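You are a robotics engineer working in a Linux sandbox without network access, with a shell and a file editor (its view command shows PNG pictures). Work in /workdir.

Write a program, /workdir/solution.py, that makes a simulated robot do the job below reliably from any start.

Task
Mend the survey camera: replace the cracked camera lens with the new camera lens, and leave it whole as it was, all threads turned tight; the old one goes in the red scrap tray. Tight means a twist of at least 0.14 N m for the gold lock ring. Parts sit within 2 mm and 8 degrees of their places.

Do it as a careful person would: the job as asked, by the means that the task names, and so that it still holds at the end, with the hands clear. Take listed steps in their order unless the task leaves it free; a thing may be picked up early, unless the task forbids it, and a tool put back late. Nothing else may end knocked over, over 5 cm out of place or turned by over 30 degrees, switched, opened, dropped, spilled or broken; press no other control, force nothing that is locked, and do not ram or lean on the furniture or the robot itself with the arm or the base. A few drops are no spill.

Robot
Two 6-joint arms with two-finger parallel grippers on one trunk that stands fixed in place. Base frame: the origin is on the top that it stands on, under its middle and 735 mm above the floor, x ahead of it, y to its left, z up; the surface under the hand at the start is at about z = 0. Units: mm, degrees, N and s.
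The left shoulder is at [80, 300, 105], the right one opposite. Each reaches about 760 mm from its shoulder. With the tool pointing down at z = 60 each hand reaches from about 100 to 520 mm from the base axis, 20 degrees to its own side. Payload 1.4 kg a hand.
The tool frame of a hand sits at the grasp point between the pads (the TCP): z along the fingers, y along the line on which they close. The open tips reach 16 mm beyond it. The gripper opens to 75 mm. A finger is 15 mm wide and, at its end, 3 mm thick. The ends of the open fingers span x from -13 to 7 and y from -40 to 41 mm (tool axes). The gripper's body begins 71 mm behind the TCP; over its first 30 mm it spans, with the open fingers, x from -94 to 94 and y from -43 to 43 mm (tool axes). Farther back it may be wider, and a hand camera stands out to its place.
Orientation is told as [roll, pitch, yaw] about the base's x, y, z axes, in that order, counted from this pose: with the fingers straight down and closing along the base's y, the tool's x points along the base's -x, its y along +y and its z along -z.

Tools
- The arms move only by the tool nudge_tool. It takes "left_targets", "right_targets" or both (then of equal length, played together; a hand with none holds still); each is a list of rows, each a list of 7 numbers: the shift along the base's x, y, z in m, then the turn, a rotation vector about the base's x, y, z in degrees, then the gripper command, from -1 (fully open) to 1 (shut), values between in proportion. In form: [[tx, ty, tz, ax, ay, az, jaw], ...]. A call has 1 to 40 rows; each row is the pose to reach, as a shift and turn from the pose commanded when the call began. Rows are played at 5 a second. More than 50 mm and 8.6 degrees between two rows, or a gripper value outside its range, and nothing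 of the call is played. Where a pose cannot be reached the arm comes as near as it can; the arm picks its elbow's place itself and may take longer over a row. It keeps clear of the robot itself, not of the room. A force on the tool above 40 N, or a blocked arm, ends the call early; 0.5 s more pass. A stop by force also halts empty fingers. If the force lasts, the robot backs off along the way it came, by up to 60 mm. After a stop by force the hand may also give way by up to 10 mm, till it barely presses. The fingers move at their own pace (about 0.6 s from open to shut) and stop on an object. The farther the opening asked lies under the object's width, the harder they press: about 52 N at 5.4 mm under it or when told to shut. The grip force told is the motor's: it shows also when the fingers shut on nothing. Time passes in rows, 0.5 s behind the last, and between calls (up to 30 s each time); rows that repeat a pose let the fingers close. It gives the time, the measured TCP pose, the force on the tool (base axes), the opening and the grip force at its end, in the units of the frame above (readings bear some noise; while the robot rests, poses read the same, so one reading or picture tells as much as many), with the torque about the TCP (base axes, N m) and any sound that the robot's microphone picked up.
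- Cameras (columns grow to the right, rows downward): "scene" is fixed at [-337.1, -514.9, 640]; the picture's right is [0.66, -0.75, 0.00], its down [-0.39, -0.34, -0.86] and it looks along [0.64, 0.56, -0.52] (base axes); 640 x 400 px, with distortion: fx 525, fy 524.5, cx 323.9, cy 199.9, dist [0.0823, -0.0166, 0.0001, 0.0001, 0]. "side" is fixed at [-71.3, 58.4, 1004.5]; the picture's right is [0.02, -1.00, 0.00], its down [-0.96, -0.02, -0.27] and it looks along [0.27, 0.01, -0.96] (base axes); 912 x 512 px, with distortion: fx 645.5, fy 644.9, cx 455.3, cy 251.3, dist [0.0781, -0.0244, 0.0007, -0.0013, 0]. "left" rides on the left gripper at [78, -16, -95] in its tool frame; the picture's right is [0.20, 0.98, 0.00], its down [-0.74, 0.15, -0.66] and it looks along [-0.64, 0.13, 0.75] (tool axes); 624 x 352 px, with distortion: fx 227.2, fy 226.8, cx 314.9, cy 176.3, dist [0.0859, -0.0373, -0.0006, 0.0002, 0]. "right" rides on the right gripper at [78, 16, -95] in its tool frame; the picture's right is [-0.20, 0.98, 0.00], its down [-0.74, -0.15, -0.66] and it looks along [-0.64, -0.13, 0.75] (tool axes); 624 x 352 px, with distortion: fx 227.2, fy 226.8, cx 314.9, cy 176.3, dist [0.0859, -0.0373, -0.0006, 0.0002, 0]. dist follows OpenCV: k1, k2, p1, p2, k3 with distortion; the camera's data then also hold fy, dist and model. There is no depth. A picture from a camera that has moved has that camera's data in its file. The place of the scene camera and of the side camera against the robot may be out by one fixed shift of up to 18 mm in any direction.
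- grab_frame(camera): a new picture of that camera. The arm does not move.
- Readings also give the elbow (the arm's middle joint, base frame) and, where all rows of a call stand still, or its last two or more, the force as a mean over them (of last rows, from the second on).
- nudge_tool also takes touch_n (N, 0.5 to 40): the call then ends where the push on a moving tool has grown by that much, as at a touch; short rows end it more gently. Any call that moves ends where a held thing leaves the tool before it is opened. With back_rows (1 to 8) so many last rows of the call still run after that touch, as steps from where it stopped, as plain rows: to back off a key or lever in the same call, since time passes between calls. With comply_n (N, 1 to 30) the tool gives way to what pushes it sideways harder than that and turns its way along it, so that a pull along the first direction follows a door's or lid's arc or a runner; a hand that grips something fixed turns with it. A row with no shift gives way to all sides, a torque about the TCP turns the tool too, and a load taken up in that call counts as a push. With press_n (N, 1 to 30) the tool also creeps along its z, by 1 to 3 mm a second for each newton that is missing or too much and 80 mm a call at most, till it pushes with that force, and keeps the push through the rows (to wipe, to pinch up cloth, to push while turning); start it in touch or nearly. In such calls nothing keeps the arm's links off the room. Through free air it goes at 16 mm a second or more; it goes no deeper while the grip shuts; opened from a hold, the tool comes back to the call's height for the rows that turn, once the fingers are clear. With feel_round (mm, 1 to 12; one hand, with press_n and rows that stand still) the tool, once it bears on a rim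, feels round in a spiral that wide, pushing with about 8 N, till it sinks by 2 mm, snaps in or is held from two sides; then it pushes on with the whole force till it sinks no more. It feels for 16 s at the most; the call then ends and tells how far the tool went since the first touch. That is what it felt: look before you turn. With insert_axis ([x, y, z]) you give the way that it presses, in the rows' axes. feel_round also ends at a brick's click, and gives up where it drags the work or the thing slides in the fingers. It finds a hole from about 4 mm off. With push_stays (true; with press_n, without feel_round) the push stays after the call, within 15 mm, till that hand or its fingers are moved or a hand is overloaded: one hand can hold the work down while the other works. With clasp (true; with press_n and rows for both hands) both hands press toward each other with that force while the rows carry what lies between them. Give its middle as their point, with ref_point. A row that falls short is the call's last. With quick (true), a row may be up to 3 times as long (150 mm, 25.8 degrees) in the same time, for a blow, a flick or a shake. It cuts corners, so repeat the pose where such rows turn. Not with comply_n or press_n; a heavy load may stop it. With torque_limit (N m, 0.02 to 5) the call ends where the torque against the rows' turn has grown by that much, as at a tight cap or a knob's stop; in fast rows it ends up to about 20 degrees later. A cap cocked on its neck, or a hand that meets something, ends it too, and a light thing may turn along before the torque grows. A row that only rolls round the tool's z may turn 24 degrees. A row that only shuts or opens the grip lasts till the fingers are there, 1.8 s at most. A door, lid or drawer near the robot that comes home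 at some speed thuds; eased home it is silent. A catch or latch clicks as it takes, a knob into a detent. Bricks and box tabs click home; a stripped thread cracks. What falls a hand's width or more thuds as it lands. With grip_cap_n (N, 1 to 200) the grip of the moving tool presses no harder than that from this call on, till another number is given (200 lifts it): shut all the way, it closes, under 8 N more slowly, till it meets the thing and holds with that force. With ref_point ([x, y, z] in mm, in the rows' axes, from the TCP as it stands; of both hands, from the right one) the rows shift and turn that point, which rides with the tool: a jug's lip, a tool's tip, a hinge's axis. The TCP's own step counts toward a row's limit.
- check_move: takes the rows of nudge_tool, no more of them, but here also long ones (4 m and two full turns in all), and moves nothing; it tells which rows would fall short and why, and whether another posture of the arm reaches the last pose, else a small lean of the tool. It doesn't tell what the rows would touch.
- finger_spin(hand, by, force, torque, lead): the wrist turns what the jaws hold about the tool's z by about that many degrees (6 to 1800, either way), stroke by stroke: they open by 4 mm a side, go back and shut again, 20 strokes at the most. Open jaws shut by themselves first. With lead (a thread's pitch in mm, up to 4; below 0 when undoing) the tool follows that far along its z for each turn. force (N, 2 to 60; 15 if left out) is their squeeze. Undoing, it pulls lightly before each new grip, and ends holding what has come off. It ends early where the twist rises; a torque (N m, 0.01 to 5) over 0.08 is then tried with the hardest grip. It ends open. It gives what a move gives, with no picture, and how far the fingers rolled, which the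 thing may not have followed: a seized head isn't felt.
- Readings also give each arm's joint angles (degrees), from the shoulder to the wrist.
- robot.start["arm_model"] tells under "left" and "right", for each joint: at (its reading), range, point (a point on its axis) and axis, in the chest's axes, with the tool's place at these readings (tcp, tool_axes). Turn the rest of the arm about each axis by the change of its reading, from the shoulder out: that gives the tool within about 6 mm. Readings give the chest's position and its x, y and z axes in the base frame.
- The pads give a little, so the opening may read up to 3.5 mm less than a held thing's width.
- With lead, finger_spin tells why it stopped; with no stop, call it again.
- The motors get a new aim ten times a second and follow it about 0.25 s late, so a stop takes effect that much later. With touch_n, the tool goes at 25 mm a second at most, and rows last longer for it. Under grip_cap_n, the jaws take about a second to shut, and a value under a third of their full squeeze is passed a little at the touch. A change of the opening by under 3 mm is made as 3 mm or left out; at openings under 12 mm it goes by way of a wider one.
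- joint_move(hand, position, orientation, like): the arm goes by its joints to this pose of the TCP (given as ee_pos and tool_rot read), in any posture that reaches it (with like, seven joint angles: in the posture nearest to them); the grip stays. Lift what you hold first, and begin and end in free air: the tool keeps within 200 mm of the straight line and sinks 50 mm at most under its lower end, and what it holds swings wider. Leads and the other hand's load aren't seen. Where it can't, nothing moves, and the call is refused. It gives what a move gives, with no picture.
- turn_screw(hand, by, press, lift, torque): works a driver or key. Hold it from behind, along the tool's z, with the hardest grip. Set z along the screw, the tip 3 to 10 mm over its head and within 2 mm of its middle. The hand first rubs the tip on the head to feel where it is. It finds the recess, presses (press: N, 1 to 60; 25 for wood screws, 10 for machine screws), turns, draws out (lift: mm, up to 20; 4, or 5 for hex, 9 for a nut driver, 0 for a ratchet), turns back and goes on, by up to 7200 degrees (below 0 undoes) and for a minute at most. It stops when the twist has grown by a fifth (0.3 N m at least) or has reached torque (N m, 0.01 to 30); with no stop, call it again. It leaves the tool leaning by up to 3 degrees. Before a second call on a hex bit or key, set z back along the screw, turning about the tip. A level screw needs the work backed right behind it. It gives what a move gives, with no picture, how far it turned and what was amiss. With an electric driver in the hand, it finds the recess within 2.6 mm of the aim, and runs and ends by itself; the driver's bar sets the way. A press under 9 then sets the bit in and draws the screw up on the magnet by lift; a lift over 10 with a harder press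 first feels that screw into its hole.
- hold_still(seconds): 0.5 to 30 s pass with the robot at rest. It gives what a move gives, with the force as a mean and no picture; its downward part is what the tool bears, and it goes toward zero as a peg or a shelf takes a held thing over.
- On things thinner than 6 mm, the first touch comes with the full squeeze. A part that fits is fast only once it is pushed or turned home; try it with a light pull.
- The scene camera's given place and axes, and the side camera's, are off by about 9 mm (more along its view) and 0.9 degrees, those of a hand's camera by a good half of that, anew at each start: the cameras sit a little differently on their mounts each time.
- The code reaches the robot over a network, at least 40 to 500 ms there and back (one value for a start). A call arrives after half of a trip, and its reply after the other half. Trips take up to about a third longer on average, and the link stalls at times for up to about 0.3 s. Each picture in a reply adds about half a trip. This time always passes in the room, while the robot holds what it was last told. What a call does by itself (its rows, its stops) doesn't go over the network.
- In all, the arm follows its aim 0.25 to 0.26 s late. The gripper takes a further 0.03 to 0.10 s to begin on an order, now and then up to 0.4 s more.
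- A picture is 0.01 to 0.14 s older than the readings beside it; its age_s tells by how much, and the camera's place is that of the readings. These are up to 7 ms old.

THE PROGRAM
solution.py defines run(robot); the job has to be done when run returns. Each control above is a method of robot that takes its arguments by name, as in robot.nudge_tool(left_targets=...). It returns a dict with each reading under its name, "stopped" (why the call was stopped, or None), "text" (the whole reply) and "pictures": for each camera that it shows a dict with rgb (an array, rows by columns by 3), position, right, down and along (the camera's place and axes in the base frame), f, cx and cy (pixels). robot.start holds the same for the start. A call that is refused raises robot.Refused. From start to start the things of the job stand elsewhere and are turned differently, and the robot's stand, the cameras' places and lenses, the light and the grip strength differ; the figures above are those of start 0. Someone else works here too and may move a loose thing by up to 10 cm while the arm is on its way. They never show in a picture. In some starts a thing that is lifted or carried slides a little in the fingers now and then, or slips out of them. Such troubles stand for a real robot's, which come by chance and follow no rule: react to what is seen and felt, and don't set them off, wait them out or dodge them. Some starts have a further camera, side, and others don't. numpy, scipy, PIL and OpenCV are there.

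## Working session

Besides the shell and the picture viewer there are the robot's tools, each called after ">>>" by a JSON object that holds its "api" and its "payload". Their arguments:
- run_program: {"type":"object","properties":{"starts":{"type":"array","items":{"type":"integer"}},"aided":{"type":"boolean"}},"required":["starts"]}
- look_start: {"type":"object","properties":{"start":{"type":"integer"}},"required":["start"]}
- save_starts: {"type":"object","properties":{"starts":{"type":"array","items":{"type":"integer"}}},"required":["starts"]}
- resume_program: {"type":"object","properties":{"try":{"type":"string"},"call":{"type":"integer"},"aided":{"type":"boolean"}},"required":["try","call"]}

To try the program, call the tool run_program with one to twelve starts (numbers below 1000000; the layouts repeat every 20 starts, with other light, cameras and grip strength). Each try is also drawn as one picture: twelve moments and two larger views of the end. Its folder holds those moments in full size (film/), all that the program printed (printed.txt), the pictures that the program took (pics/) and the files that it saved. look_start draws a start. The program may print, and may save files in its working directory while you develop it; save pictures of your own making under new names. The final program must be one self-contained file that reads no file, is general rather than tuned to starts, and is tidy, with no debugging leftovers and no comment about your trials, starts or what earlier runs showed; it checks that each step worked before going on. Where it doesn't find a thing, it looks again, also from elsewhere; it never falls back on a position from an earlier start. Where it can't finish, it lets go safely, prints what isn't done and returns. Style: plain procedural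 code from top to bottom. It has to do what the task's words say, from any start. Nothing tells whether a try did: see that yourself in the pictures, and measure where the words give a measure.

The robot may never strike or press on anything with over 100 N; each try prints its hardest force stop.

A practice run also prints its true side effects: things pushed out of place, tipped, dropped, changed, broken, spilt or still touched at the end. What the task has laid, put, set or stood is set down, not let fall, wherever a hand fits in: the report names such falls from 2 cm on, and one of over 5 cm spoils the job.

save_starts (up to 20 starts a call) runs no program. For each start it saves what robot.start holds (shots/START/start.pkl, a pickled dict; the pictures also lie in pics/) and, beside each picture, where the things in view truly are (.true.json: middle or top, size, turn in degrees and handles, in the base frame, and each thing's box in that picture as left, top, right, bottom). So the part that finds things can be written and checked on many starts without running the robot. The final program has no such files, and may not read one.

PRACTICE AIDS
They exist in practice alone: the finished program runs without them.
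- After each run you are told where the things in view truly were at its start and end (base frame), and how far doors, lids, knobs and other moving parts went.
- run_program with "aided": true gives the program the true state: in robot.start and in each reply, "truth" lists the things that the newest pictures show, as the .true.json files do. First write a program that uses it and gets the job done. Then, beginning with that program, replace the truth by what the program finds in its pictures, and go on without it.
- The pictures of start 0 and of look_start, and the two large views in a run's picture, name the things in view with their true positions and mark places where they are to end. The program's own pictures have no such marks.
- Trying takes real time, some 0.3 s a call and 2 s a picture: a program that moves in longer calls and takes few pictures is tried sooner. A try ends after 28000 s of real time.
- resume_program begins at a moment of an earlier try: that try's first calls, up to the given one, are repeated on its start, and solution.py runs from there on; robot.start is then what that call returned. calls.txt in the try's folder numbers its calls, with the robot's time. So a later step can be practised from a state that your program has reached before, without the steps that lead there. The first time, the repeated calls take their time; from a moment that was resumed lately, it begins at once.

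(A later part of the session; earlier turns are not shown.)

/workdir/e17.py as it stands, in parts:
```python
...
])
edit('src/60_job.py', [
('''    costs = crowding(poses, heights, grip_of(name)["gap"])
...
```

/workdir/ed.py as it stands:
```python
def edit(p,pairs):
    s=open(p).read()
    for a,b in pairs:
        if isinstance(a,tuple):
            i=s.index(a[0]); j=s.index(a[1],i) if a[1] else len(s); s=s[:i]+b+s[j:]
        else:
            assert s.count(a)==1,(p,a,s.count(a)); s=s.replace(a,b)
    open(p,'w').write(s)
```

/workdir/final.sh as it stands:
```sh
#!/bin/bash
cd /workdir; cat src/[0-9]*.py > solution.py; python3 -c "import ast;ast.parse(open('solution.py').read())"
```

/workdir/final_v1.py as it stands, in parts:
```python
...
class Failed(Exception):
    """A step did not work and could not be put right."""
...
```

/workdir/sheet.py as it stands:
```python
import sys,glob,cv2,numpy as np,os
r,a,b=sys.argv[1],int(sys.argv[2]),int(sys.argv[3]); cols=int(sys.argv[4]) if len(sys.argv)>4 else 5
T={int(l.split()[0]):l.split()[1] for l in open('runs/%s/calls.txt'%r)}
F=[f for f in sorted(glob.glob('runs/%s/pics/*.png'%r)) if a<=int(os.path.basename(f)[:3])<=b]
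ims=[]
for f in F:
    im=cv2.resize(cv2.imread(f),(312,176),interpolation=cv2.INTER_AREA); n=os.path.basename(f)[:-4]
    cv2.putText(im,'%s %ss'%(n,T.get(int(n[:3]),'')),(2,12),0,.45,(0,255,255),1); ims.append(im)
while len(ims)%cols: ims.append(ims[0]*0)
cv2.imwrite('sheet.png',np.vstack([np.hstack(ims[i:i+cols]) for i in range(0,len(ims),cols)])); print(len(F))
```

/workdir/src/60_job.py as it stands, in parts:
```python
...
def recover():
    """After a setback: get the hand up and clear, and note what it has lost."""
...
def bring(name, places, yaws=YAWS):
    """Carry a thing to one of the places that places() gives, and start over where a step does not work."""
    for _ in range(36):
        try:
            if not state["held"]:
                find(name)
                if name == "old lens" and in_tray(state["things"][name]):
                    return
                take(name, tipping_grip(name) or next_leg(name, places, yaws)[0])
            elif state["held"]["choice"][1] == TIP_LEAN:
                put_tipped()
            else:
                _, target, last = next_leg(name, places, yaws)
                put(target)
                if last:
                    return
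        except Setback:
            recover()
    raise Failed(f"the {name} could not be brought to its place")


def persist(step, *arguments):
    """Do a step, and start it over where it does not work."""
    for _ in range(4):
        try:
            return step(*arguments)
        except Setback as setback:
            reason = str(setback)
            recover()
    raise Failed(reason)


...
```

View /workdir/sheet.png

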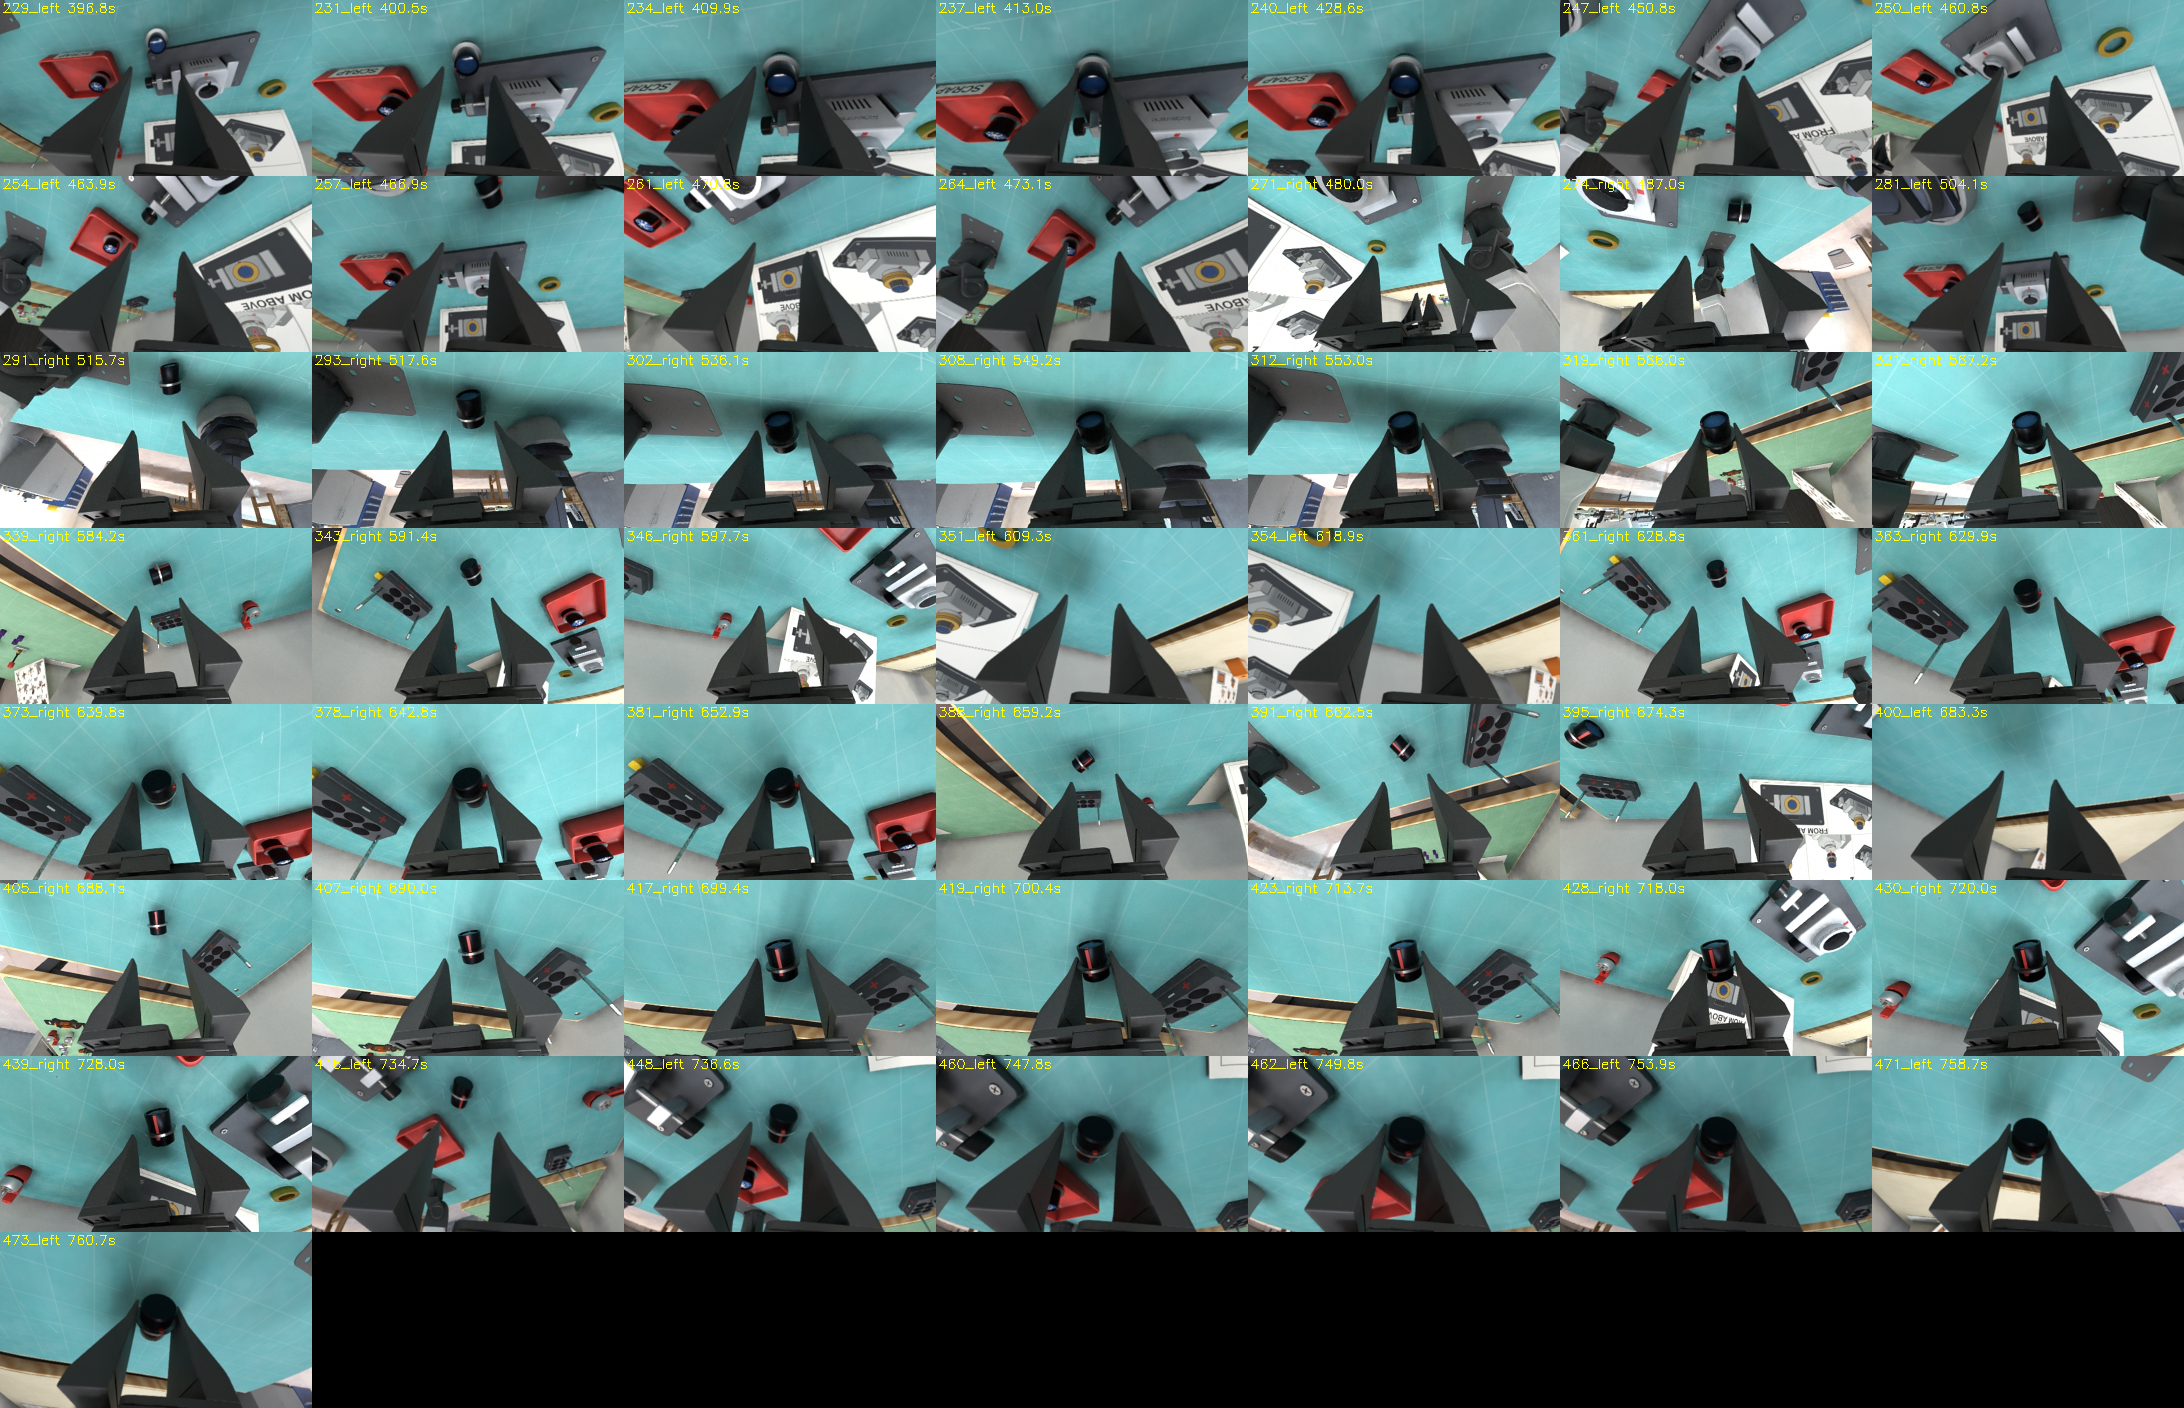

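```bash
cd /workdir && cat src/probe.py | head -20; awk '$1>=222 && $1<=372 {printf "%s:%s%s ", $1, $2, substr($4,1,1)}' runs/036_start100/calls.txt; echo; cat runs/036_start100/printed.txt
```

```text
def probe(robot):
    begin(robot); persist(survey)
    hand='left'; place=np.array([318,320,0.]); state[hand]['gap']=68
    view(place)
    for lean in (0,-20,-30,-36,-42,-48,20,30,36,42,48,54):
        g=grip_pose(place,290,lean)
        travel(hand,raised(g,60)) if lean in(0,20) else None
        move(hand,[raised(g,55)]); look(hand); settle(hand,raised(g,36)); look(hand)
        F=[];Z=[]
        for k in range(22):
            move(hand,[raised(g,tool_pose(hand)[2,3]-2)]); F.append(reading(hand,'ft_force')[2]); Z.append(tool_pose(hand)[2,3])
            if F[-1]>np.median(F)+7 and k>1: break
        t=tool_pose(hand); s=look(hand); t2=tool_pose(hand); P=apply(t2,hand_points(68))
        print(lean,'tilt %.1f z %.1f %.1f F %.0f model low %.1f'%(tilt_of(t2@DOWN),t[2,3],t2[2,3],F[-1],P[:,2].min()),hand_points(68)[P[:,2].argmin()],'T',reading(hand,'ft_torque'))
        move(hand,[raised(t2,35)])
def run(robot): devrun(robot,probe)
222:365.5g 223:371.8c 224:375.2n 225:375.3g 226:383.8c 227:387.0n 228:387.0g 229:396.8n 230:400.3n 231:400.5c 232:405.3n 233:409.9n 234:409.9g 235:410.5c 236:412.9n 237:413.0g 238:423.9n 239:428.4n 240:428.6c 241:433.4n 242:435.0n 243:435.0g 244:443.8c 245:449.7n 246:450.7n 247:450.8c 248:451.0c 249:456.0n 250:460.8n 251:462.1n 252:462.2g 253:463.9n 254:463.9g 255:465.0n 256:466.0n 257:466.9n 258:467.9n 259:468.9n 260:469.8n 261:470.8n 262:472.0n 263:472.0g 264:473.1n 265:474.1n 266:475.0n 267:477.0n 268:477.0g 269:478.1n 270:479.1n 271:480.0n 272:480.1g 273:482.2c 274:487.0n 275:491.8n 276:496.6n 277:500.1n 278:500.2g 279:501.9n 280:501.9g 281:504.1n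 282:505.0n 283:506.0n 284:506.9n 285:507.9n 286:508.9n 287:509.8n 288:510.8n 289:511.9n 290:514.7n 291:515.7n 292:516.6n 293:517.6n 294:518.5n 295:518.8c 296:523.8n 297:524.6n 298:524.7g 299:526.9c 300:530.5n 301:530.5g 302:536.1c 303:539.3n 304:539.4g 305:546.3n 306:547.0n 307:547.2c 308:549.2n 309:549.3g 310:551.5c 311:553.0n 312:553.0g 313:556.8n 314:556.9c 315:557.1c 316:562.1n 317:564.3n 318:564.3g 319:566.0n 320:566.1g 321:567.2n 322:568.2n 323:569.1n 324:570.1n 325:571.0n 326:572.0n 327:573.0n 328:573.9n 329:574.9n 330:575.0g 331:576.0n 332:577.0n 333:578.0n 334:579.9n 335:580.0g 336:581.0n 337:582.0n 338:582.1g 339:584.2c 340:586.5n 341:588.3n 342:588.5c 343:591.4n 344:591.4g 345:593.5c 346:597.7n 347:597.8g 348:602.6c 349:607.5n 350:609.3n 351:609.3g 352:616.3n 353:616.4c 354:618.9n 355:618.9g 356:624.0n 357:624.2c 358:624.4c 359:627.0n 360:627.0g 361:628.8n 362:628.8g 363:629.9n 364:630.9n 365:631.8n 366:632.8n 367:633.8n 368:634.7n 369:635.7n 370:636.6n 371:637.6n 372:637.7g 
Done: the new lens is locked in, and the cracked one lies in the tray.
```

```bash
cd /workdir && python3 - <<'E'
import glob,os
r='runs/036_start100'
C=[l.split() for l in open(r+'/calls.txt')]
P=sorted(os.path.basename(f)[:5] for f in glob.glob(r+'/pics/*.png'))[4:]
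k=0; out=[]; t0=0
for c in C:
    n,t,name=int(c[0]),float(c[1]),c[3]
    s={'grab_frame':'G','check_move':'c','nudge_tool':'n'}.get(name,name)
    if s=='G': s='[%d=%s]'%(n,P[k]); k+=1
    elif s=='n': s='%.1f'%(t-t0)
    t0=t
    if 195<n<520: out.append(s)
print(' '.join(out))
E
cat runs/036_start100/pics/247_left.json | head -c 600
```

```text
[196=229_l] 1.5 [198=231_l] 1.0 1.4 [201=234_l] 1.1 2.0 [204=237_l] 1.0 1.0 [207=240_l] c 4.8 1.8 c 2.3 [213=247_l] c 2.1 [216=250_l] c 3.3 [219=254_l] c 3.1 [222=257_l] c 3.4 [225=261_l] c 3.2 [228=264_l] 9.8 3.5 c 4.8 4.6 [234=271_r] c 2.4 [237=274_r] 10.9 4.5 c 4.8 1.6 [243=281_l] c 5.9 1.0 c c 5.0 4.8 1.3 [252=291_r] 1.7 [254=293_r] 1.1 1.0 0.9 1.0 1.0 0.9 1.0 1.2 [263=302_r] 1.1 1.0 0.9 2.0 [268=308_r] 1.1 1.0 0.9 [272=312_r] c 4.8 4.8 4.8 3.5 [278=319_r] 1.7 [280=321_r] 2.2 0.9 1.0 0.9 1.0 1.0 0.9 1.0 1.1 2.8 1.0 0.9 1.0 0.9 c 5.0 0.8 [298=339_r] c 3.6 [301=343_r] c 3.2 [304=346_r] 6.9 0.7 c 2.0 [309=351_l] c 1.5 [312=354_l] 3.8 c c 5.0 2.2 [318=361_r] 1.7 [320=363_r] 1.1 1.0 0.9 1.0 0.9 1.0 1.0 0.9 1.0 [330=373_r] 1.0 1.0 1.0 1.9 [335=378_r] 1.0 1.0 [338=381_r] c 2.3 1.8 c 2.9 [344=388_r] c 4.2 [347=391_r] c 4.9 1.8 [351=395_r] 7.0 c 2.5 [355=400_l] 5.1 c c 2.6 [360=405_r] 1.8 [362=407_r] 1.1 1.0 0.9 1.0 1.0 0.9 1.0 0.9 1.0 [372=417_r] 2.1 [374=419_r] 1.1 0.9 1.0 [378=423_r] c 4.9 1.9 [382=428_r] 1.7 [384=430_r] 1.5 0.9 1.0 1.0 0.9 1.0 1.4 1.3 [393=439_r] 7.7 2.7 c c 4.8 3.7 [400=446_l] 1.7 [402=448_l] 1.1 0.9 1.0 1.0 0.9 1.0 1.0 0.9 1.1 1.0 [413=460_l] 2.3 [415=462_l] 1.0 1.0 1.0 [419=466_l] c 4.8 4.8 1.3 [424=471_l] 1.7 [426=473_l] 1.5 0.9 1.0 1.0 0.9 1.0 1.4 1.3 [435=483_l] c c 2.6 [439=487_l] 1.7 [441=489_l] 1.1 0.9 1.0 1.0 0.9 1.0 0.9 1.0 1.0 [451=499_l] 2.2 [453=501_l] 1.1 0.9 1.0 [457=505_l] 2.0 [459=507_l] 1.9 [461=509_l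] 1.9 [463=511_l] 1.9 1.2 0.9 1.0 0.9 1.0 1.0 0.9 1.0 1.0 0.9 1.0 1.4 1.7 c 3.8 [480=529_l] c 3.6 [483=532_l] c c 3.3 [487=536_l] 1.5 [489=538_l] 1.1 1.0 1.2 1.3 [494=543_l] 1.1 0.9 2.0 [498=547_l] 1.1 1.0 [501=550_l] c 4.8 4.4 [505=554_l] 1.3 1.0 1.0 [509=559_l] 1.1 1.0 1.0 0.9 1.0 1.0 0.9 1.0 0.9 1.4
{"position": [136.6, 180.5, 215.6], "right": [0.759, 0.646, -0.0818], "down": [0.4347, -0.4092, 0.8022], "along": [0.4847, -0.6444, -0.5914], "f": 227.2, "cx": 314.9, "cy": 176.3, "fy": 226.8, "dist": [0.0859, -0.0373, -0.0006, 0.0002, 0], "model": "radial", "age_s": 0.045}
```

```bash
cd /workdir && cat > solution.py <<'E'
def run(robot):
    s = robot.start
    print(s.get("stopped"))
    print("\n".join(l[:260] for l in s["text"].split("\n") if not l.startswith(("chest", "truth", "left joints", "right joints"))))
E
sed -n 286,294p runs/036_start100/calls.txt
```

```text
286 508.9 s nudge_tool
287 509.8 s nudge_tool
288 510.8 s nudge_tool
289 511.9 s nudge_tool
290 514.7 s nudge_tool
291 515.7 s nudge_tool
292 516.6 s nudge_tool
293 517.6 s nudge_tool
294 518.5 s nudge_tool
```

>>> {"api": "resume_program", "payload": {"try": "036_start100", "call": 290}}

```text
start 100: the program ran to its end; ended at 515 s after 0 calls; force stops 1, the hardest at 41 N; side effects: none; picture: runs/038_start100/film.png
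truly, at the start (base frame, mm): new camera lens middle [150.0, 25.0, 20.0], turned 8.0 degrees; gold lock ring middle [230.0, 100.0, 79.0], turned -90.0 degrees; cracked camera lens middle [230.0, 100.0, 83.0], turned -90.0 degrees; optic scrap top [200.0, -135.0, 4.0], turned -94.0 degrees; black cell carrier middle [470.0, -420.0, 49.0], turned -100.0 degrees; leaflet middle [512.0, 142.0, 133.0], turned -90.0 degrees; red motor arm middle [570.0, -220.0, 25.0], turned 170.0 degrees; red scrap tray middle [200.0, -135.0, 15.0], turned -94.0 degrees
truly, at the end (base frame, mm): new camera lens middle [318.0, -360.0, 19.0], turned 33.0 degrees; gold lock ring middle [319.0, 280.0, 7.0], turned -173.0 degrees; cracked camera lens middle [211.0, -112.0, 24.0], turned 149.0 degrees; optic scrap top [200.0, -135.0, 4.0], turned -94.0 degrees; black cell carrier middle [470.0, -420.0, 49.0], turned -100.0 degrees; red scrap tray middle [200.0, -135.0, 15.0], turned -94.0 degrees; red motor arm middle [570.0, -220.0, 25.0], turned 170.0 degrees; leaflet middle [512.0, 142.0, 133.0], turned -90.0 degrees
None
clock: 514.7
left_ee_pos: [235.7, 428.8, 140.4]
left_tool_rot: [-1.2, -8.7, 35.5]
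left_ft_force: [-0.3, 0.0, 0.9]
left_mean force: [0.05, 0.11, 0.15]
left_ft_torque: [0.01, 0.01, 0.01]
left_finger_gap: 50.4
left_finger_force: 0.1
left_joint angles: [-37.1, -10.1, 0.0, 109.5, 71.9, 88.5, -1.6]
left_elbow: [39.1, 284.0, 365.1]
right_ee_pos: [321.0, -359.7, 34.3]
right_tool_rot: [1.3, -19.4, -110.1]
right_ft_force: [0.1, -0.3, -0.3]
right_mean force: [-0.59, 0.01, 0.09]
right_ft_torque: [0.01, -0.02, -0.01]
right_finger_gap: 49.7
right_finger_force: 0.0
right_joint angles: [-9.9, 2.8, 0.0, 121.6, 57.9, 109.3, 100.4]
right_elbow: [92.0, -306.0, 369.0]
stops so far: 1, the hardest at 41 N
```

>>> {"api": "resume_program", "payload": {"try": "036_start100", "call": 289}}

```text
start 100: the program ran to its end; ended at 512 s after 0 calls; force stops 1, the hardest at 41 N; side effects: optic lens is still touched; picture: runs/039_start100/film.png
truly, at the start (base frame, mm): new camera lens middle [150.0, 25.0, 20.0], turned 8.0 degrees; gold lock ring middle [230.0, 100.0, 79.0], turned -90.0 degrees; cracked camera lens middle [230.0, 100.0, 83.0], turned -90.0 degrees; optic scrap top [200.0, -135.0, 4.0], turned -94.0 degrees; black cell carrier middle [470.0, -420.0, 49.0], turned -100.0 degrees; leaflet middle [512.0, 142.0, 133.0], turned -90.0 degrees; red motor arm middle [570.0, -220.0, 25.0], turned 170.0 degrees; red scrap tray middle [200.0, -135.0, 15.0], turned -94.0 degrees
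truly, at the end (base frame, mm): new camera lens middle [317.0, -367.0, 19.0], turned -42.0 degrees; gold lock ring middle [319.0, 280.0, 7.0], turned -173.0 degrees; cracked camera lens middle [211.0, -112.0, 24.0], turned 149.0 degrees; optic scrap top [200.0, -135.0, 4.0], turned -94.0 degrees; black cell carrier middle [470.0, -420.0, 49.0], turned -100.0 degrees; red scrap tray middle [200.0, -135.0, 15.0], turned -94.0 degrees; red motor arm middle [570.0, -220.0, 25.0], turned 170.0 degrees; leaflet middle [512.0, 142.0, 133.0], turned -90.0 degrees
stopped in row 2 (right hand): the force on the tool passed its limit at 41 N (the readings are from after the stop); the commanded pose is now the measured one
clock: 511.9
left_ee_pos: [235.8, 428.8, 140.4]
left_tool_rot: [-1.2, -8.8, 35.5]
left_ft_force: [-0.2, 0.0, 1.0]
left_ft_torque: [-0.02, 0.0, 0.0]
left_finger_gap: 50.4
left_finger_force: 0.0
left_joint angles: [-37.1, -10.1, 0.0, 109.5, 71.9, 88.5, -1.6]
left_elbow: [39.0, 284.0, 364.9]
right_ee_pos: [320.7, -359.2, 32.9]
right_tool_rot: [1.1, -19.3, -110.1]
right_ft_force: [-0.6, -0.5, 17.4]
right_ft_torque: [-0.12, 0.06, -0.02]
right_finger_gap: 28.7
right_finger_force: 39.4
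right_joint angles: [-9.8, 3.0, 0.0, 121.8, 57.6, 109.2, 100.4]
right_elbow: [92.9, -306.0, 369.1]
stops so far: 1, the hardest at 41 N
stopped in row 2 (right hand): the force on the tool passed its limit at 41 N (the readings are from after the stop); the commanded pose is now the measured one
```

```bash
cd /workdir && cp final_v1.py solution.py && sed -i "s/'%s %ss'%(n,T.get(int(n\[:3\]),''))/n/" sheet.py && python3 sheet.py 036_start106 156 545 8
```

```text
72
```

View /workdir/sheet.png

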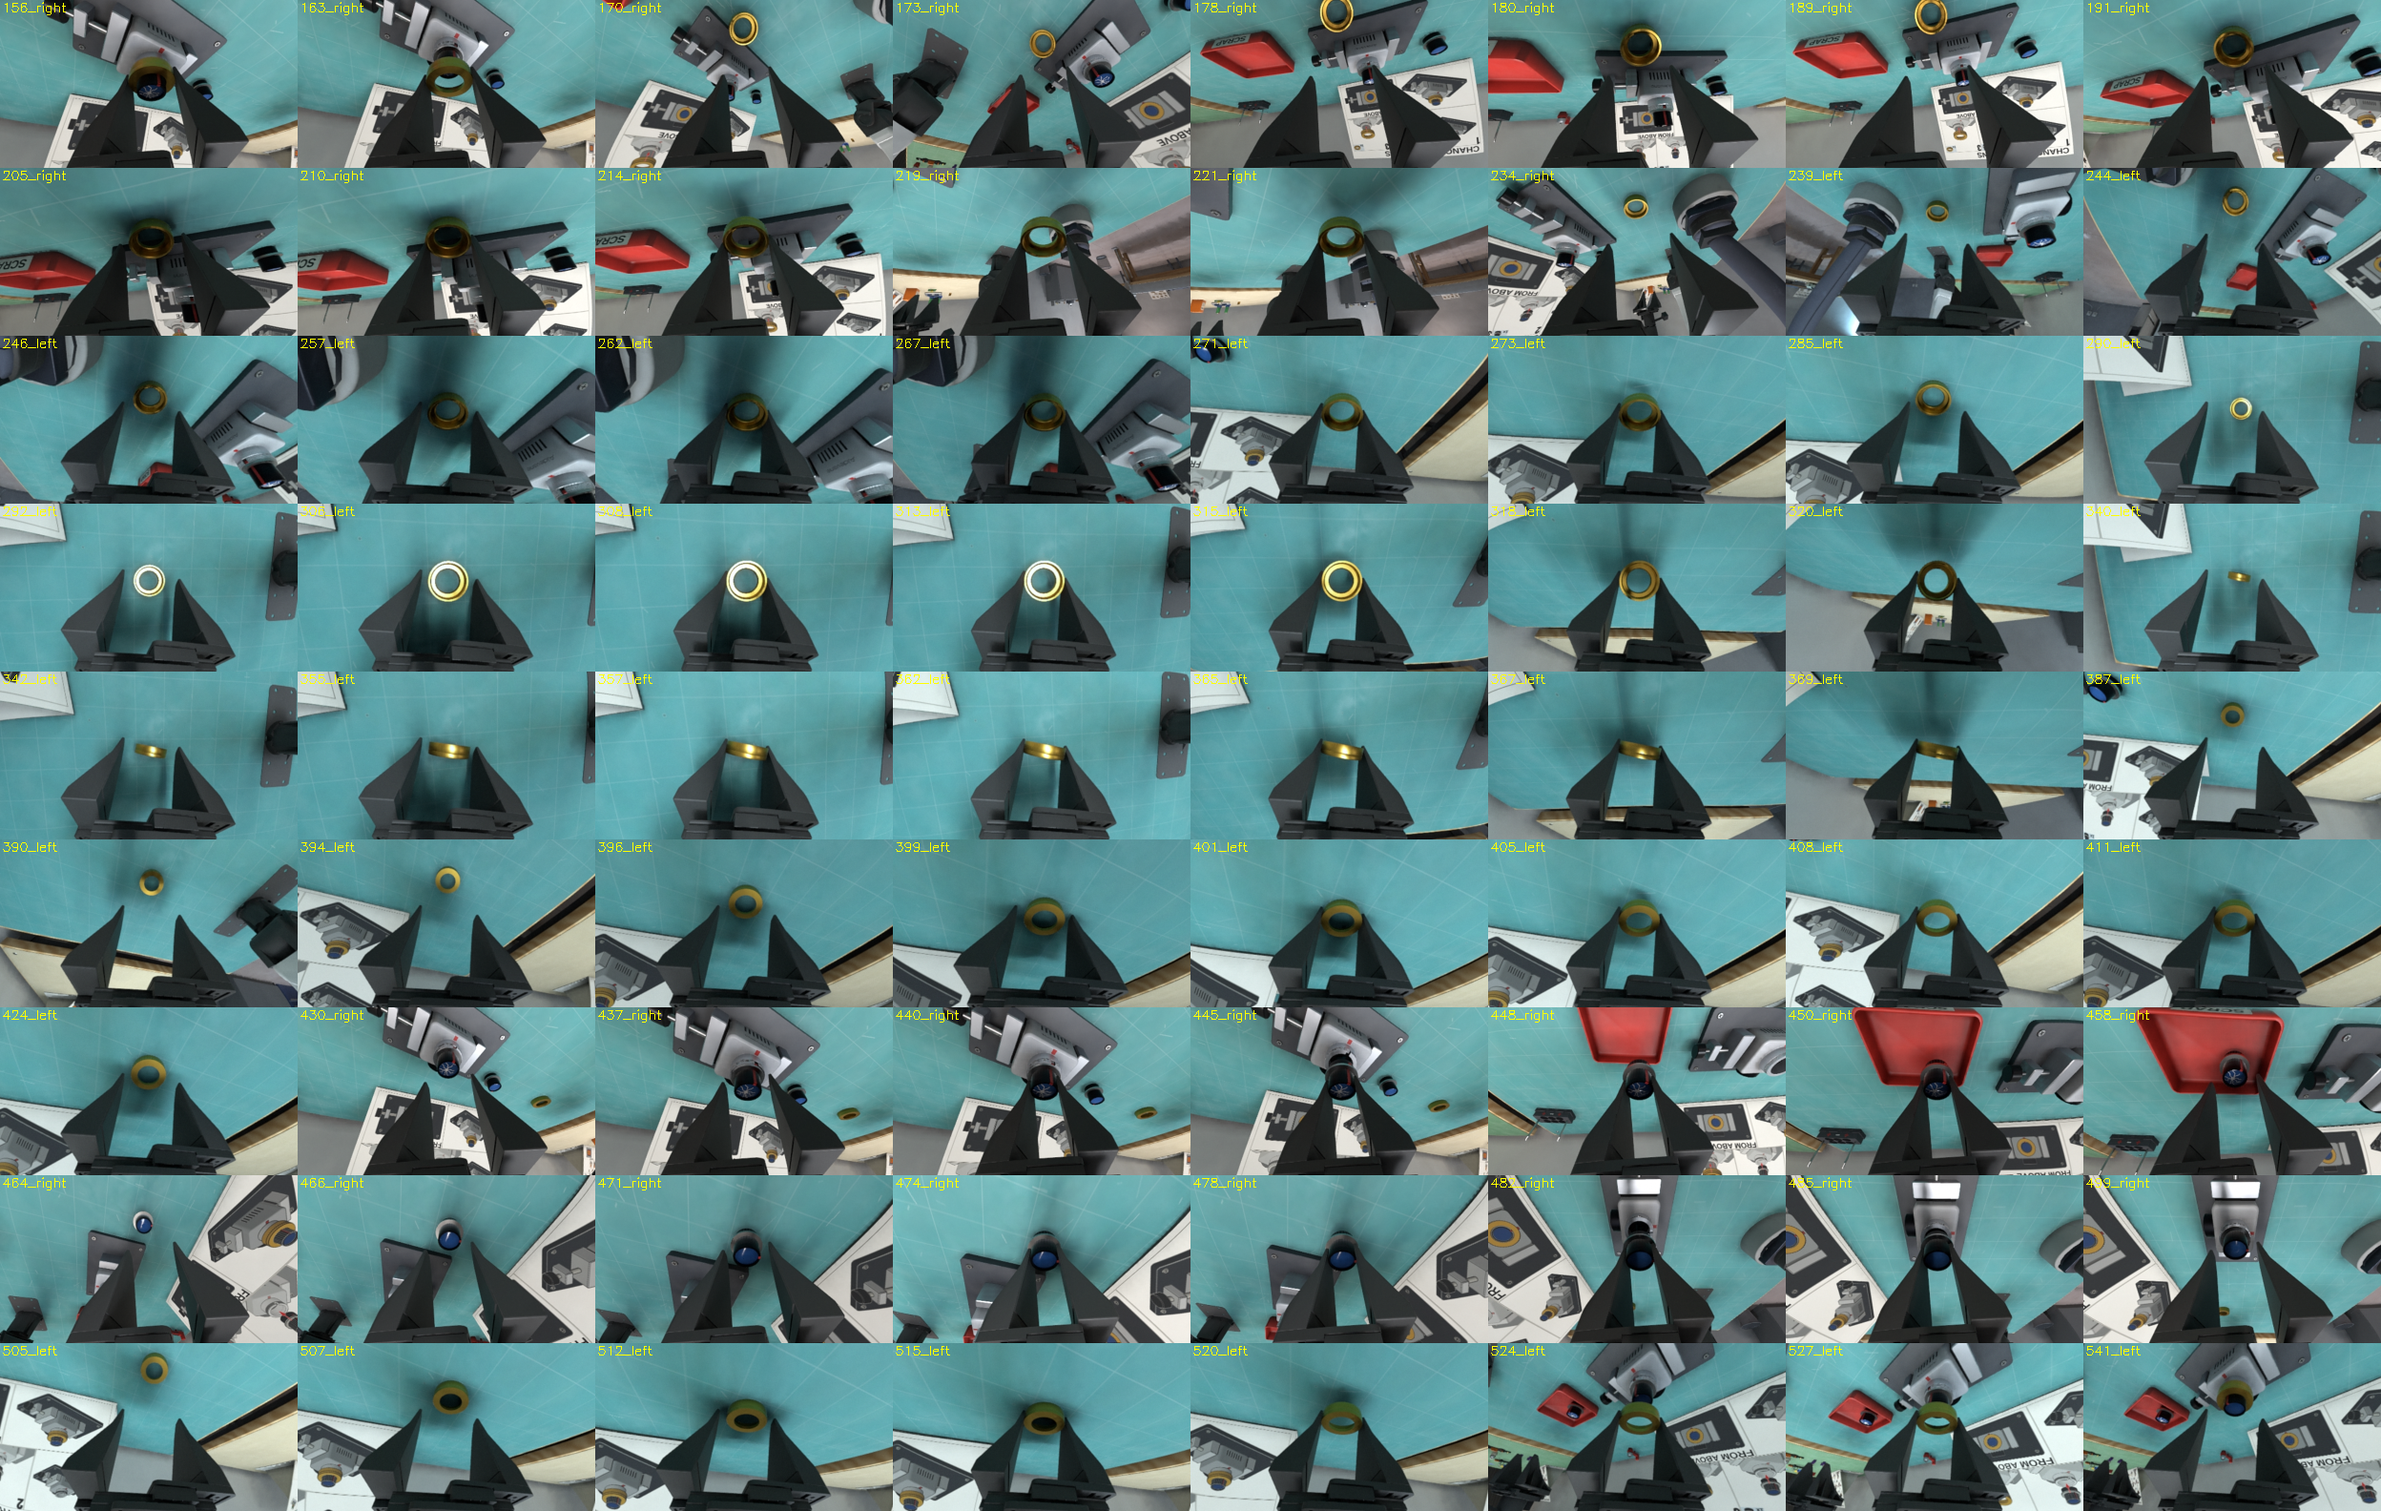

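```bash
cd /workdir && python3 - <<'E'
from ed import edit
edit('src/60_job.py',[('''        except Setback:
            recover()
    raise Failed(f"the {name} could not be brought to its place")
''','''        except Setback as setback:
            print(f"Trying again with the {name}: {setback}.")
            recover()
    raise Failed(f"the {name} could not be brought to its place")
'''),('''            reason = str(setback)
            recover()
''','''            reason = str(setback)
            print(f"Trying again: {reason}.")
            recover()
''')])
E
./final.sh && cp solution.py final_v2.py && diff final_v1.py final_v2.py; md5sum solution.py
```

```text
1625c1625,1626
<         except Setback:
---
>         except Setback as setback:
>             print(f"Trying again with the {name}: {setback}.")
1636a1638
>             print(f"Trying again: {reason}.")
7a81362bfbba906d2ac0e4d5607c75b1  solution.py
```

>>> {"api": "run_program", "payload": {"starts": [110,111,112,113,114,115,116,117,118,119], "aided": false}}

```text
start 110: the program ran to its end; ended at 626 s after 389 calls; force stops 0; side effects: none; picture: runs/040_start110/film.png
truly, at the start (base frame, mm): new camera lens middle [148.0, 182.0, 20.0], turned 124.0 degrees; gold lock ring middle [230.0, 0.0, 79.0], turned -90.0 degrees; cracked camera lens middle [230.0, 0.0, 83.0], turned -90.0 degrees; optic scrap top [200.0, -235.0, 4.0], turned -94.0 degrees; red motor arm middle [570.0, -320.0, 25.0], turned 170.0 degrees; red scrap tray middle [200.0, -235.0, 15.0], turned -94.0 degrees; black cell carrier middle [470.0, -520.0, 49.0], turned -100.0 degrees; leaflet middle [543.0, 70.0, 133.0], turned -92.0 degrees
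truly, at the end (base frame, mm): new camera lens middle [230.0, 0.0, 83.0], turned -89.0 degrees; gold lock ring middle [230.0, 0.0, 79.0], turned 140.0 degrees; cracked camera lens middle [209.0, -214.0, 24.0], turned -159.0 degrees; optic scrap top [200.0, -235.0, 4.0], turned -94.0 degrees; red scrap tray middle [200.0, -235.0, 15.0], turned -94.0 degrees; black cell carrier middle [470.0, -520.0, 49.0], turned -100.0 degrees; red motor arm middle [570.0, -320.0, 25.0], turned 170.0 degrees
Trying again with the new lens: the new lens is turned another way.
Done: the new lens is locked in, and the cracked one lies in the tray.

start 111: the program ran to its end; ended at 625 s after 361 calls; force stops 0; side effects: none; picture: runs/040_start111/film.png
truly, at the start (base frame, mm): new camera lens middle [268.0, 423.0, 20.0], turned 137.0 degrees; gold lock ring middle [280.0, 100.0, 79.0], turned -90.0 degrees; cracked camera lens middle [280.0, 100.0, 83.0], turned -90.0 degrees; optic scrap top [250.0, -135.0, 4.0], turned -94.0 degrees; black cell carrier middle [520.0, -420.0, 49.0], turned -100.0 degrees; red motor arm middle [620.0, -220.0, 25.0], turned 170.0 degrees; red scrap tray middle [250.0, -135.0, 15.0], turned -94.0 degrees
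truly, at the end (base frame, mm): new camera lens middle [280.0, 100.0, 83.0], turned -91.0 degrees; gold lock ring middle [280.0, 100.0, 79.0], turned 134.0 degrees; cracked camera lens middle [260.0, -111.0, 24.0], turned -111.0 degrees; optic scrap top [250.0, -135.0, 4.0], turned -94.0 degrees; black cell carrier middle [520.0, -420.0, 49.0], turned -100.0 degrees; red scrap tray middle [250.0, -135.0, 15.0], turned -94.0 degrees; red motor arm middle [620.0, -220.0, 25.0], turned 170.0 degrees
Done: the new lens is locked in, and the cracked one lies in the tray.

start 112: the program ran to its end; ended at 615 s after 381 calls; force stops 0; side effects: none; picture: runs/040_start112/film.png
truly, at the start (base frame, mm): new camera lens middle [248.0, 207.0, 20.0], turned -59.0 degrees; gold lock ring middle [330.0, 150.0, 79.0], turned -90.0 degrees; cracked camera lens middle [330.0, 150.0, 83.0], turned -90.0 degrees; optic scrap top [300.0, -85.0, 4.0], turned -94.0 degrees; leaflet middle [584.0, 254.0, 133.0], turned -79.0 degrees; black cell carrier middle [570.0, -370.0, 49.0], turned -100.0 degrees; red scrap tray middle [300.0, -85.0, 15.0], turned -94.0 degrees; red motor arm middle [670.0, -170.0, 25.0], turned 170.0 degrees
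truly, at the end (base frame, mm): new camera lens middle [330.0, 150.0, 83.0], turned -91.0 degrees; gold lock ring middle [330.0, 150.0, 79.0], turned 137.0 degrees; cracked camera lens middle [295.0, -57.0, 24.0], turned -112.0 degrees; optic scrap top [300.0, -85.0, 4.0], turned -94.0 degrees; black cell carrier middle [570.0, -370.0, 49.0], turned -100.0 degrees; red scrap tray middle [300.0, -85.0, 15.0], turned -94.0 degrees; leaflet middle [584.0, 254.0, 133.0], turned -79.0 degrees
Trying again with the new lens: the new lens does not go down to its place.
Done: the new lens is locked in, and the cracked one lies in the tray.

start 113: the program ran to its end; ended at 730 s after 404 calls; force stops 0; side effects: none; picture: runs/040_start113/film.png
truly, at the start (base frame, mm): new camera lens middle [298.0, 215.0, 20.0], turned 166.0 degrees; gold lock ring middle [380.0, 0.0, 79.0], turned -90.0 degrees; cracked camera lens middle [380.0, 0.0, 83.0], turned -90.0 degrees; optic scrap top [350.0, -235.0, 4.0], turned -94.0 degrees; red scrap tray middle [350.0, -235.0, 15.0], turned -94.0 degrees; red motor arm middle [720.0, -320.0, 25.0], turned 170.0 degrees; black cell carrier middle [620.0, -520.0, 49.0], turned -100.0 degrees; leaflet middle [613.0, 12.0, 133.0], turned -80.0 degrees
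truly, at the end (base frame, mm): new camera lens middle [380.0, 0.0, 83.0], turned -89.0 degrees; gold lock ring middle [380.0, 0.0, 79.0], turned 30.0 degrees; cracked camera lens middle [360.0, -214.0, 24.0], turned -110.0 degrees; optic scrap top [350.0, -235.0, 4.0], turned -94.0 degrees; red scrap tray middle [350.0, -235.0, 15.0], turned -94.0 degrees; black cell carrier middle [620.0, -520.0, 49.0], turned -100.0 degrees
Trying again with the new lens: the new lens does not go down to its place.
Done: the new lens is locked in, and the cracked one lies in the tray.

start 114: the program ran to its end; ended at 679 s after 394 calls; force stops 0; side effects: none; picture: runs/040_start114/film.png
truly, at the start (base frame, mm): new camera lens middle [214.0, -100.0, 20.0], turned 2.0 degrees; gold lock ring middle [330.0, -50.0, 79.0], turned -90.0 degrees; cracked camera lens middle [330.0, -50.0, 83.0], turned -90.0 degrees; optic scrap top [300.0, -285.0, 4.0], turned -94.0 degrees; red scrap tray middle [300.0, -285.0, 15.0], turned -94.0 degrees; leaflet middle [594.0, -81.0, 133.0], turned -97.0 degrees; red motor arm middle [670.0, -370.0, 25.0], turned 170.0 degrees; black cell carrier middle [570.0, -570.0, 49.0], turned -100.0 degrees
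truly, at the end (base frame, mm): new camera lens middle [330.0, -50.0, 83.0], turned -89.0 degrees; gold lock ring middle [330.0, -50.0, 79.0], turned 138.0 degrees; cracked camera lens middle [309.0, -264.0, 24.0], turned -119.0 degrees; optic scrap top [300.0, -285.0, 4.0], turned -94.0 degrees; red scrap tray middle [300.0, -285.0, 15.0], turned -94.0 degrees; black cell carrier middle [570.0, -570.0, 49.0], turned -100.0 degrees; red motor arm middle [670.0, -370.0, 25.0], turned 170.0 degrees
Done: the new lens is locked in, and the cracked one lies in the tray.

start 115: the program ran to its end; ended at 662 s after 403 calls; force stops 0; side effects: none; picture: runs/040_start115/film.png
truly, at the start (base frame, mm): new camera lens middle [106.0, 19.0, 20.0], turned 42.0 degrees; gold lock ring middle [230.0, 0.0, 79.0], turned -90.0 degrees; cracked camera lens middle [230.0, 0.0, 83.0], turned -90.0 degrees; optic scrap top [200.0, -235.0, 4.0], turned -94.0 degrees; red scrap tray middle [200.0, -235.0, 15.0], turned -94.0 degrees; red motor arm middle [570.0, -320.0, 25.0], turned 170.0 degrees; black cell carrier middle [470.0, -520.0, 49.0], turned -100.0 degrees; leaflet middle [472.0, -34.0, 133.0], turned -96.0 degrees
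truly, at the end (base frame, mm): new camera lens middle [230.0, 0.0, 83.0], turned -88.0 degrees; gold lock ring middle [230.0, 0.0, 79.0], turned 127.0 degrees; cracked camera lens middle [210.0, -214.0, 24.0], turned -160.0 degrees; optic scrap top [200.0, -235.0, 4.0], turned -94.0 degrees; red scrap tray middle [200.0, -235.0, 15.0], turned -94.0 degrees; black cell carrier middle [470.0, -520.0, 49.0], turned -100.0 degrees; red motor arm middle [570.0, -320.0, 25.0], turned 170.0 degrees
Trying again with the new lens: the new lens does not go down to its place.
Trying again with the ring: the ring is not where it was.
Done: the new lens is locked in, and the cracked one lies in the tray.

start 116: the program ran to its end; ended at 691 s after 449 calls; force stops 0; side effects: none; picture: runs/040_start116/film.png
truly, at the start (base frame, mm): new camera lens middle [544.0, 215.0, 20.0], turned 117.0 degrees; gold lock ring middle [380.0, 100.0, 79.0], turned -90.0 degrees; cracked camera lens middle [380.0, 100.0, 83.0], turned -90.0 degrees; optic scrap top [350.0, -135.0, 4.0], turned -94.0 degrees; red scrap tray middle [350.0, -135.0, 15.0], turned -94.0 degrees; black cell carrier middle [620.0, -420.0, 49.0], turned -100.0 degrees; leaflet middle [699.0, 168.0, 133.0], turned -94.0 degrees; red motor arm middle [720.0, -220.0, 25.0], turned 170.0 degrees
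truly, at the end (base frame, mm): new camera lens middle [380.0, 100.0, 83.0], turned -90.0 degrees; gold lock ring middle [380.0, 100.0, 79.0], turned 136.0 degrees; cracked camera lens middle [340.0, -109.0, 24.0], turned -121.0 degrees; optic scrap top [350.0, -135.0, 4.0], turned -94.0 degrees; red scrap tray middle [350.0, -135.0, 15.0], turned -94.0 degrees; black cell carrier middle [620.0, -420.0, 49.0], turned -100.0 degrees
Done: the new lens is locked in, and the cracked one lies in the tray.

start 117: the program ran to its end; ended at 667 s after 380 calls; force stops 0; side effects: none; picture: runs/040_start117/film.png
truly, at the start (base frame, mm): new camera lens middle [183.0, 118.0, 20.0], turned 108.0 degrees; gold lock ring middle [230.0, 0.0, 79.0], turned -90.0 degrees; cracked camera lens middle [230.0, 0.0, 83.0], turned -90.0 degrees; optic scrap top [200.0, -235.0, 4.0], turned -94.0 degrees; red motor arm middle [570.0, -320.0, 25.0], turned 170.0 degrees; red scrap tray middle [200.0, -235.0, 15.0], turned -94.0 degrees; black cell carrier middle [470.0, -520.0, 49.0], turned -100.0 degrees; leaflet middle [513.0, -27.0, 133.0], turned -87.0 degrees
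truly, at the end (base frame, mm): new camera lens middle [230.0, 0.0, 83.0], turned -89.0 degrees; gold lock ring middle [230.0, 0.0, 79.0], turned 132.0 degrees; cracked camera lens middle [209.0, -214.0, 24.0], turned -168.0 degrees; optic scrap top [200.0, -235.0, 4.0], turned -94.0 degrees; red scrap tray middle [200.0, -235.0, 15.0], turned -94.0 degrees; black cell carrier middle [470.0, -520.0, 49.0], turned -100.0 degrees; red motor arm middle [570.0, -320.0, 25.0], turned 170.0 degrees
Done: the new lens is locked in, and the cracked one lies in the tray.

start 118: the program ran to its end; ended at 586 s after 371 calls; force stops 0; side effects: none; picture: runs/040_start118/film.png
truly, at the start (base frame, mm): new camera lens middle [315.0, 183.0, 20.0], turned -171.0 degrees; gold lock ring middle [280.0, 0.0, 79.0], turned -90.0 degrees; cracked camera lens middle [280.0, 0.0, 83.0], turned -90.0 degrees; optic scrap top [250.0, -235.0, 4.0], turned -94.0 degrees; red scrap tray middle [250.0, -235.0, 15.0], turned -94.0 degrees; red motor arm middle [620.0, -320.0, 25.0], turned 170.0 degrees; black cell carrier middle [520.0, -520.0, 49.0], turned -100.0 degrees; leaflet middle [587.0, -36.0, 133.0], turned -83.0 degrees
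truly, at the end (base frame, mm): new camera lens middle [280.0, 0.0, 83.0], turned -91.0 degrees; gold lock ring middle [280.0, 0.0, 79.0], turned 139.0 degrees; cracked camera lens middle [250.0, -214.0, 24.0], turned -118.0 degrees; optic scrap top [250.0, -235.0, 4.0], turned -94.0 degrees; red scrap tray middle [250.0, -235.0, 15.0], turned -94.0 degrees; black cell carrier middle [520.0, -520.0, 49.0], turned -100.0 degrees; red motor arm middle [620.0, -320.0, 25.0], turned 170.0 degrees
Done: the new lens is locked in, and the cracked one lies in the tray.

start 119: the program ran to its end; ended at 675 s after 386 calls; force stops 0; side effects: none; picture: runs/040_start119/film.png
truly, at the start (base frame, mm): new camera lens middle [380.0, -128.0, 20.0], turned 156.0 degrees; gold lock ring middle [280.0, -50.0, 79.0], turned -90.0 degrees; cracked camera lens middle [280.0, -50.0, 83.0], turned -90.0 degrees; optic scrap top [250.0, -285.0, 4.0], turned -94.0 degrees; red scrap tray middle [250.0, -285.0, 15.0], turned -94.0 degrees; red motor arm middle [620.0, -370.0, 25.0], turned 170.0 degrees; leaflet middle [564.0, -83.0, 133.0], turned -103.0 degrees; black cell carrier middle [520.0, -570.0, 49.0], turned -100.0 degrees
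truly, at the end (base frame, mm): new camera lens middle [280.0, -50.0, 83.0], turned -89.0 degrees; gold lock ring middle [280.0, -50.0, 79.0], turned 120.0 degrees; cracked camera lens middle [248.0, -264.0, 24.0], turned -128.0 degrees; optic scrap top [250.0, -285.0, 4.0], turned -94.0 degrees; red scrap tray middle [250.0, -285.0, 15.0], turned -94.0 degrees; black cell carrier middle [520.0, -570.0, 49.0], turned -100.0 degrees; red motor arm middle [620.0, -370.0, 25.0], turned 170.0 degrees
Done: the new lens is locked in, and the cracked one lies in the tray.
```

```bash
cd /workdir && for r in 030 031 033 035 037; do echo $r $(ls -d runs/${r}_* | wc -l) $(grep -l "new lens does not go down" runs/${r}_*/log.txt | cut -c15-17 | tr '\n' ' '); done; python3 - <<'E'
import glob,os
for s in (112,113,115):
    r='runs/040_start%d'%s
    C=[l.split() for l in open(r+'/calls.txt')]
    P=sorted(os.path.basename(f)[:5] for f in glob.glob(r+'/pics/*.png'))
    P=[p for p in P if not p.startswith('000')]
    k=0; out=[]; t0=0
    for c in C:
        n,t,name=int(c[0]),float(c[1]),c[3]
        x={'grab_frame':'G','check_move':'c','nudge_tool':'n'}.get(name,name)
        if x=='G': x='[%d=%s]'%(n,P[k]); k+=1
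        if 175<n<290: out.append(x)
    print(s,''.join(out))
E
```

```text
030 12 57/
031 10 48/
033 12
035 12
037 3
112 [176=209_l]nnnnnnnnnnn[188=221_l]ccnn[193=227_l]n[195=229_l]nn[198=232_l]n[200=234_l]nn[203=237_l]cn[206=241_l]nnnn[211=246_l]nnnnnnnnncn[223=259_l]nn[226=262_l]nnnnnnnnnnn[238=274_l]ccn[242=279_l]n[244=281_l]nn[247=284_l]n[249=286_l]nnn[253=290_l]cn[256=293_l]nn[259=296_l]nnnnnnnnnnnn[272=310_l]ccn[276=314_l]n[278=316_l]n[280=319_l]nnnnn[286=325_l]nnn
113 n[177=211_r]cn[180=214_r]n[182=216_r]nnnnnnnnnnnn[195=230_r]nnccnn[202=238_l]n[204=240_l]nnnn[209=245_l]nn[212=249_l]nn[215=252_l]cnn[219=256_l]nnnn[224=261_l]nnnnnnnnnnncn[238=276_l]nnnn[243=281_l]nnnnnnnnnnn[255=294_l]ccn[259=298_l]n[261=300_l]nnnn[266=305_l]nnnn[271=311_l]nnn[275=315_l]cn[278=318_l]nnn[282=322_l]nnnnnnn
115 nn[178=211_r]cn[181=215_r]n[183=217_r]nnnnnnnn[192=226_r]ccnnn[198=233_r]n[200=235_r]nn[203=238_r]n[205=240_r]nn[208=243_r]cnn[212=248_r]nnnn[217=253_r]nnnnnnnncn[228=264_r]nnn[232=269_r]nnnnnnnnnn[243=280_r]ccn[247=284_r]n[249=286_r]nnnncn[256=294_r]cn[259=297_r]ccn[263=301_r]n[265=303_r]nnnn[270=309_r]nn[273=312_r]nnn[277=316_r]cnn[281=320_r]nn[284=323_r]nnnnn
```

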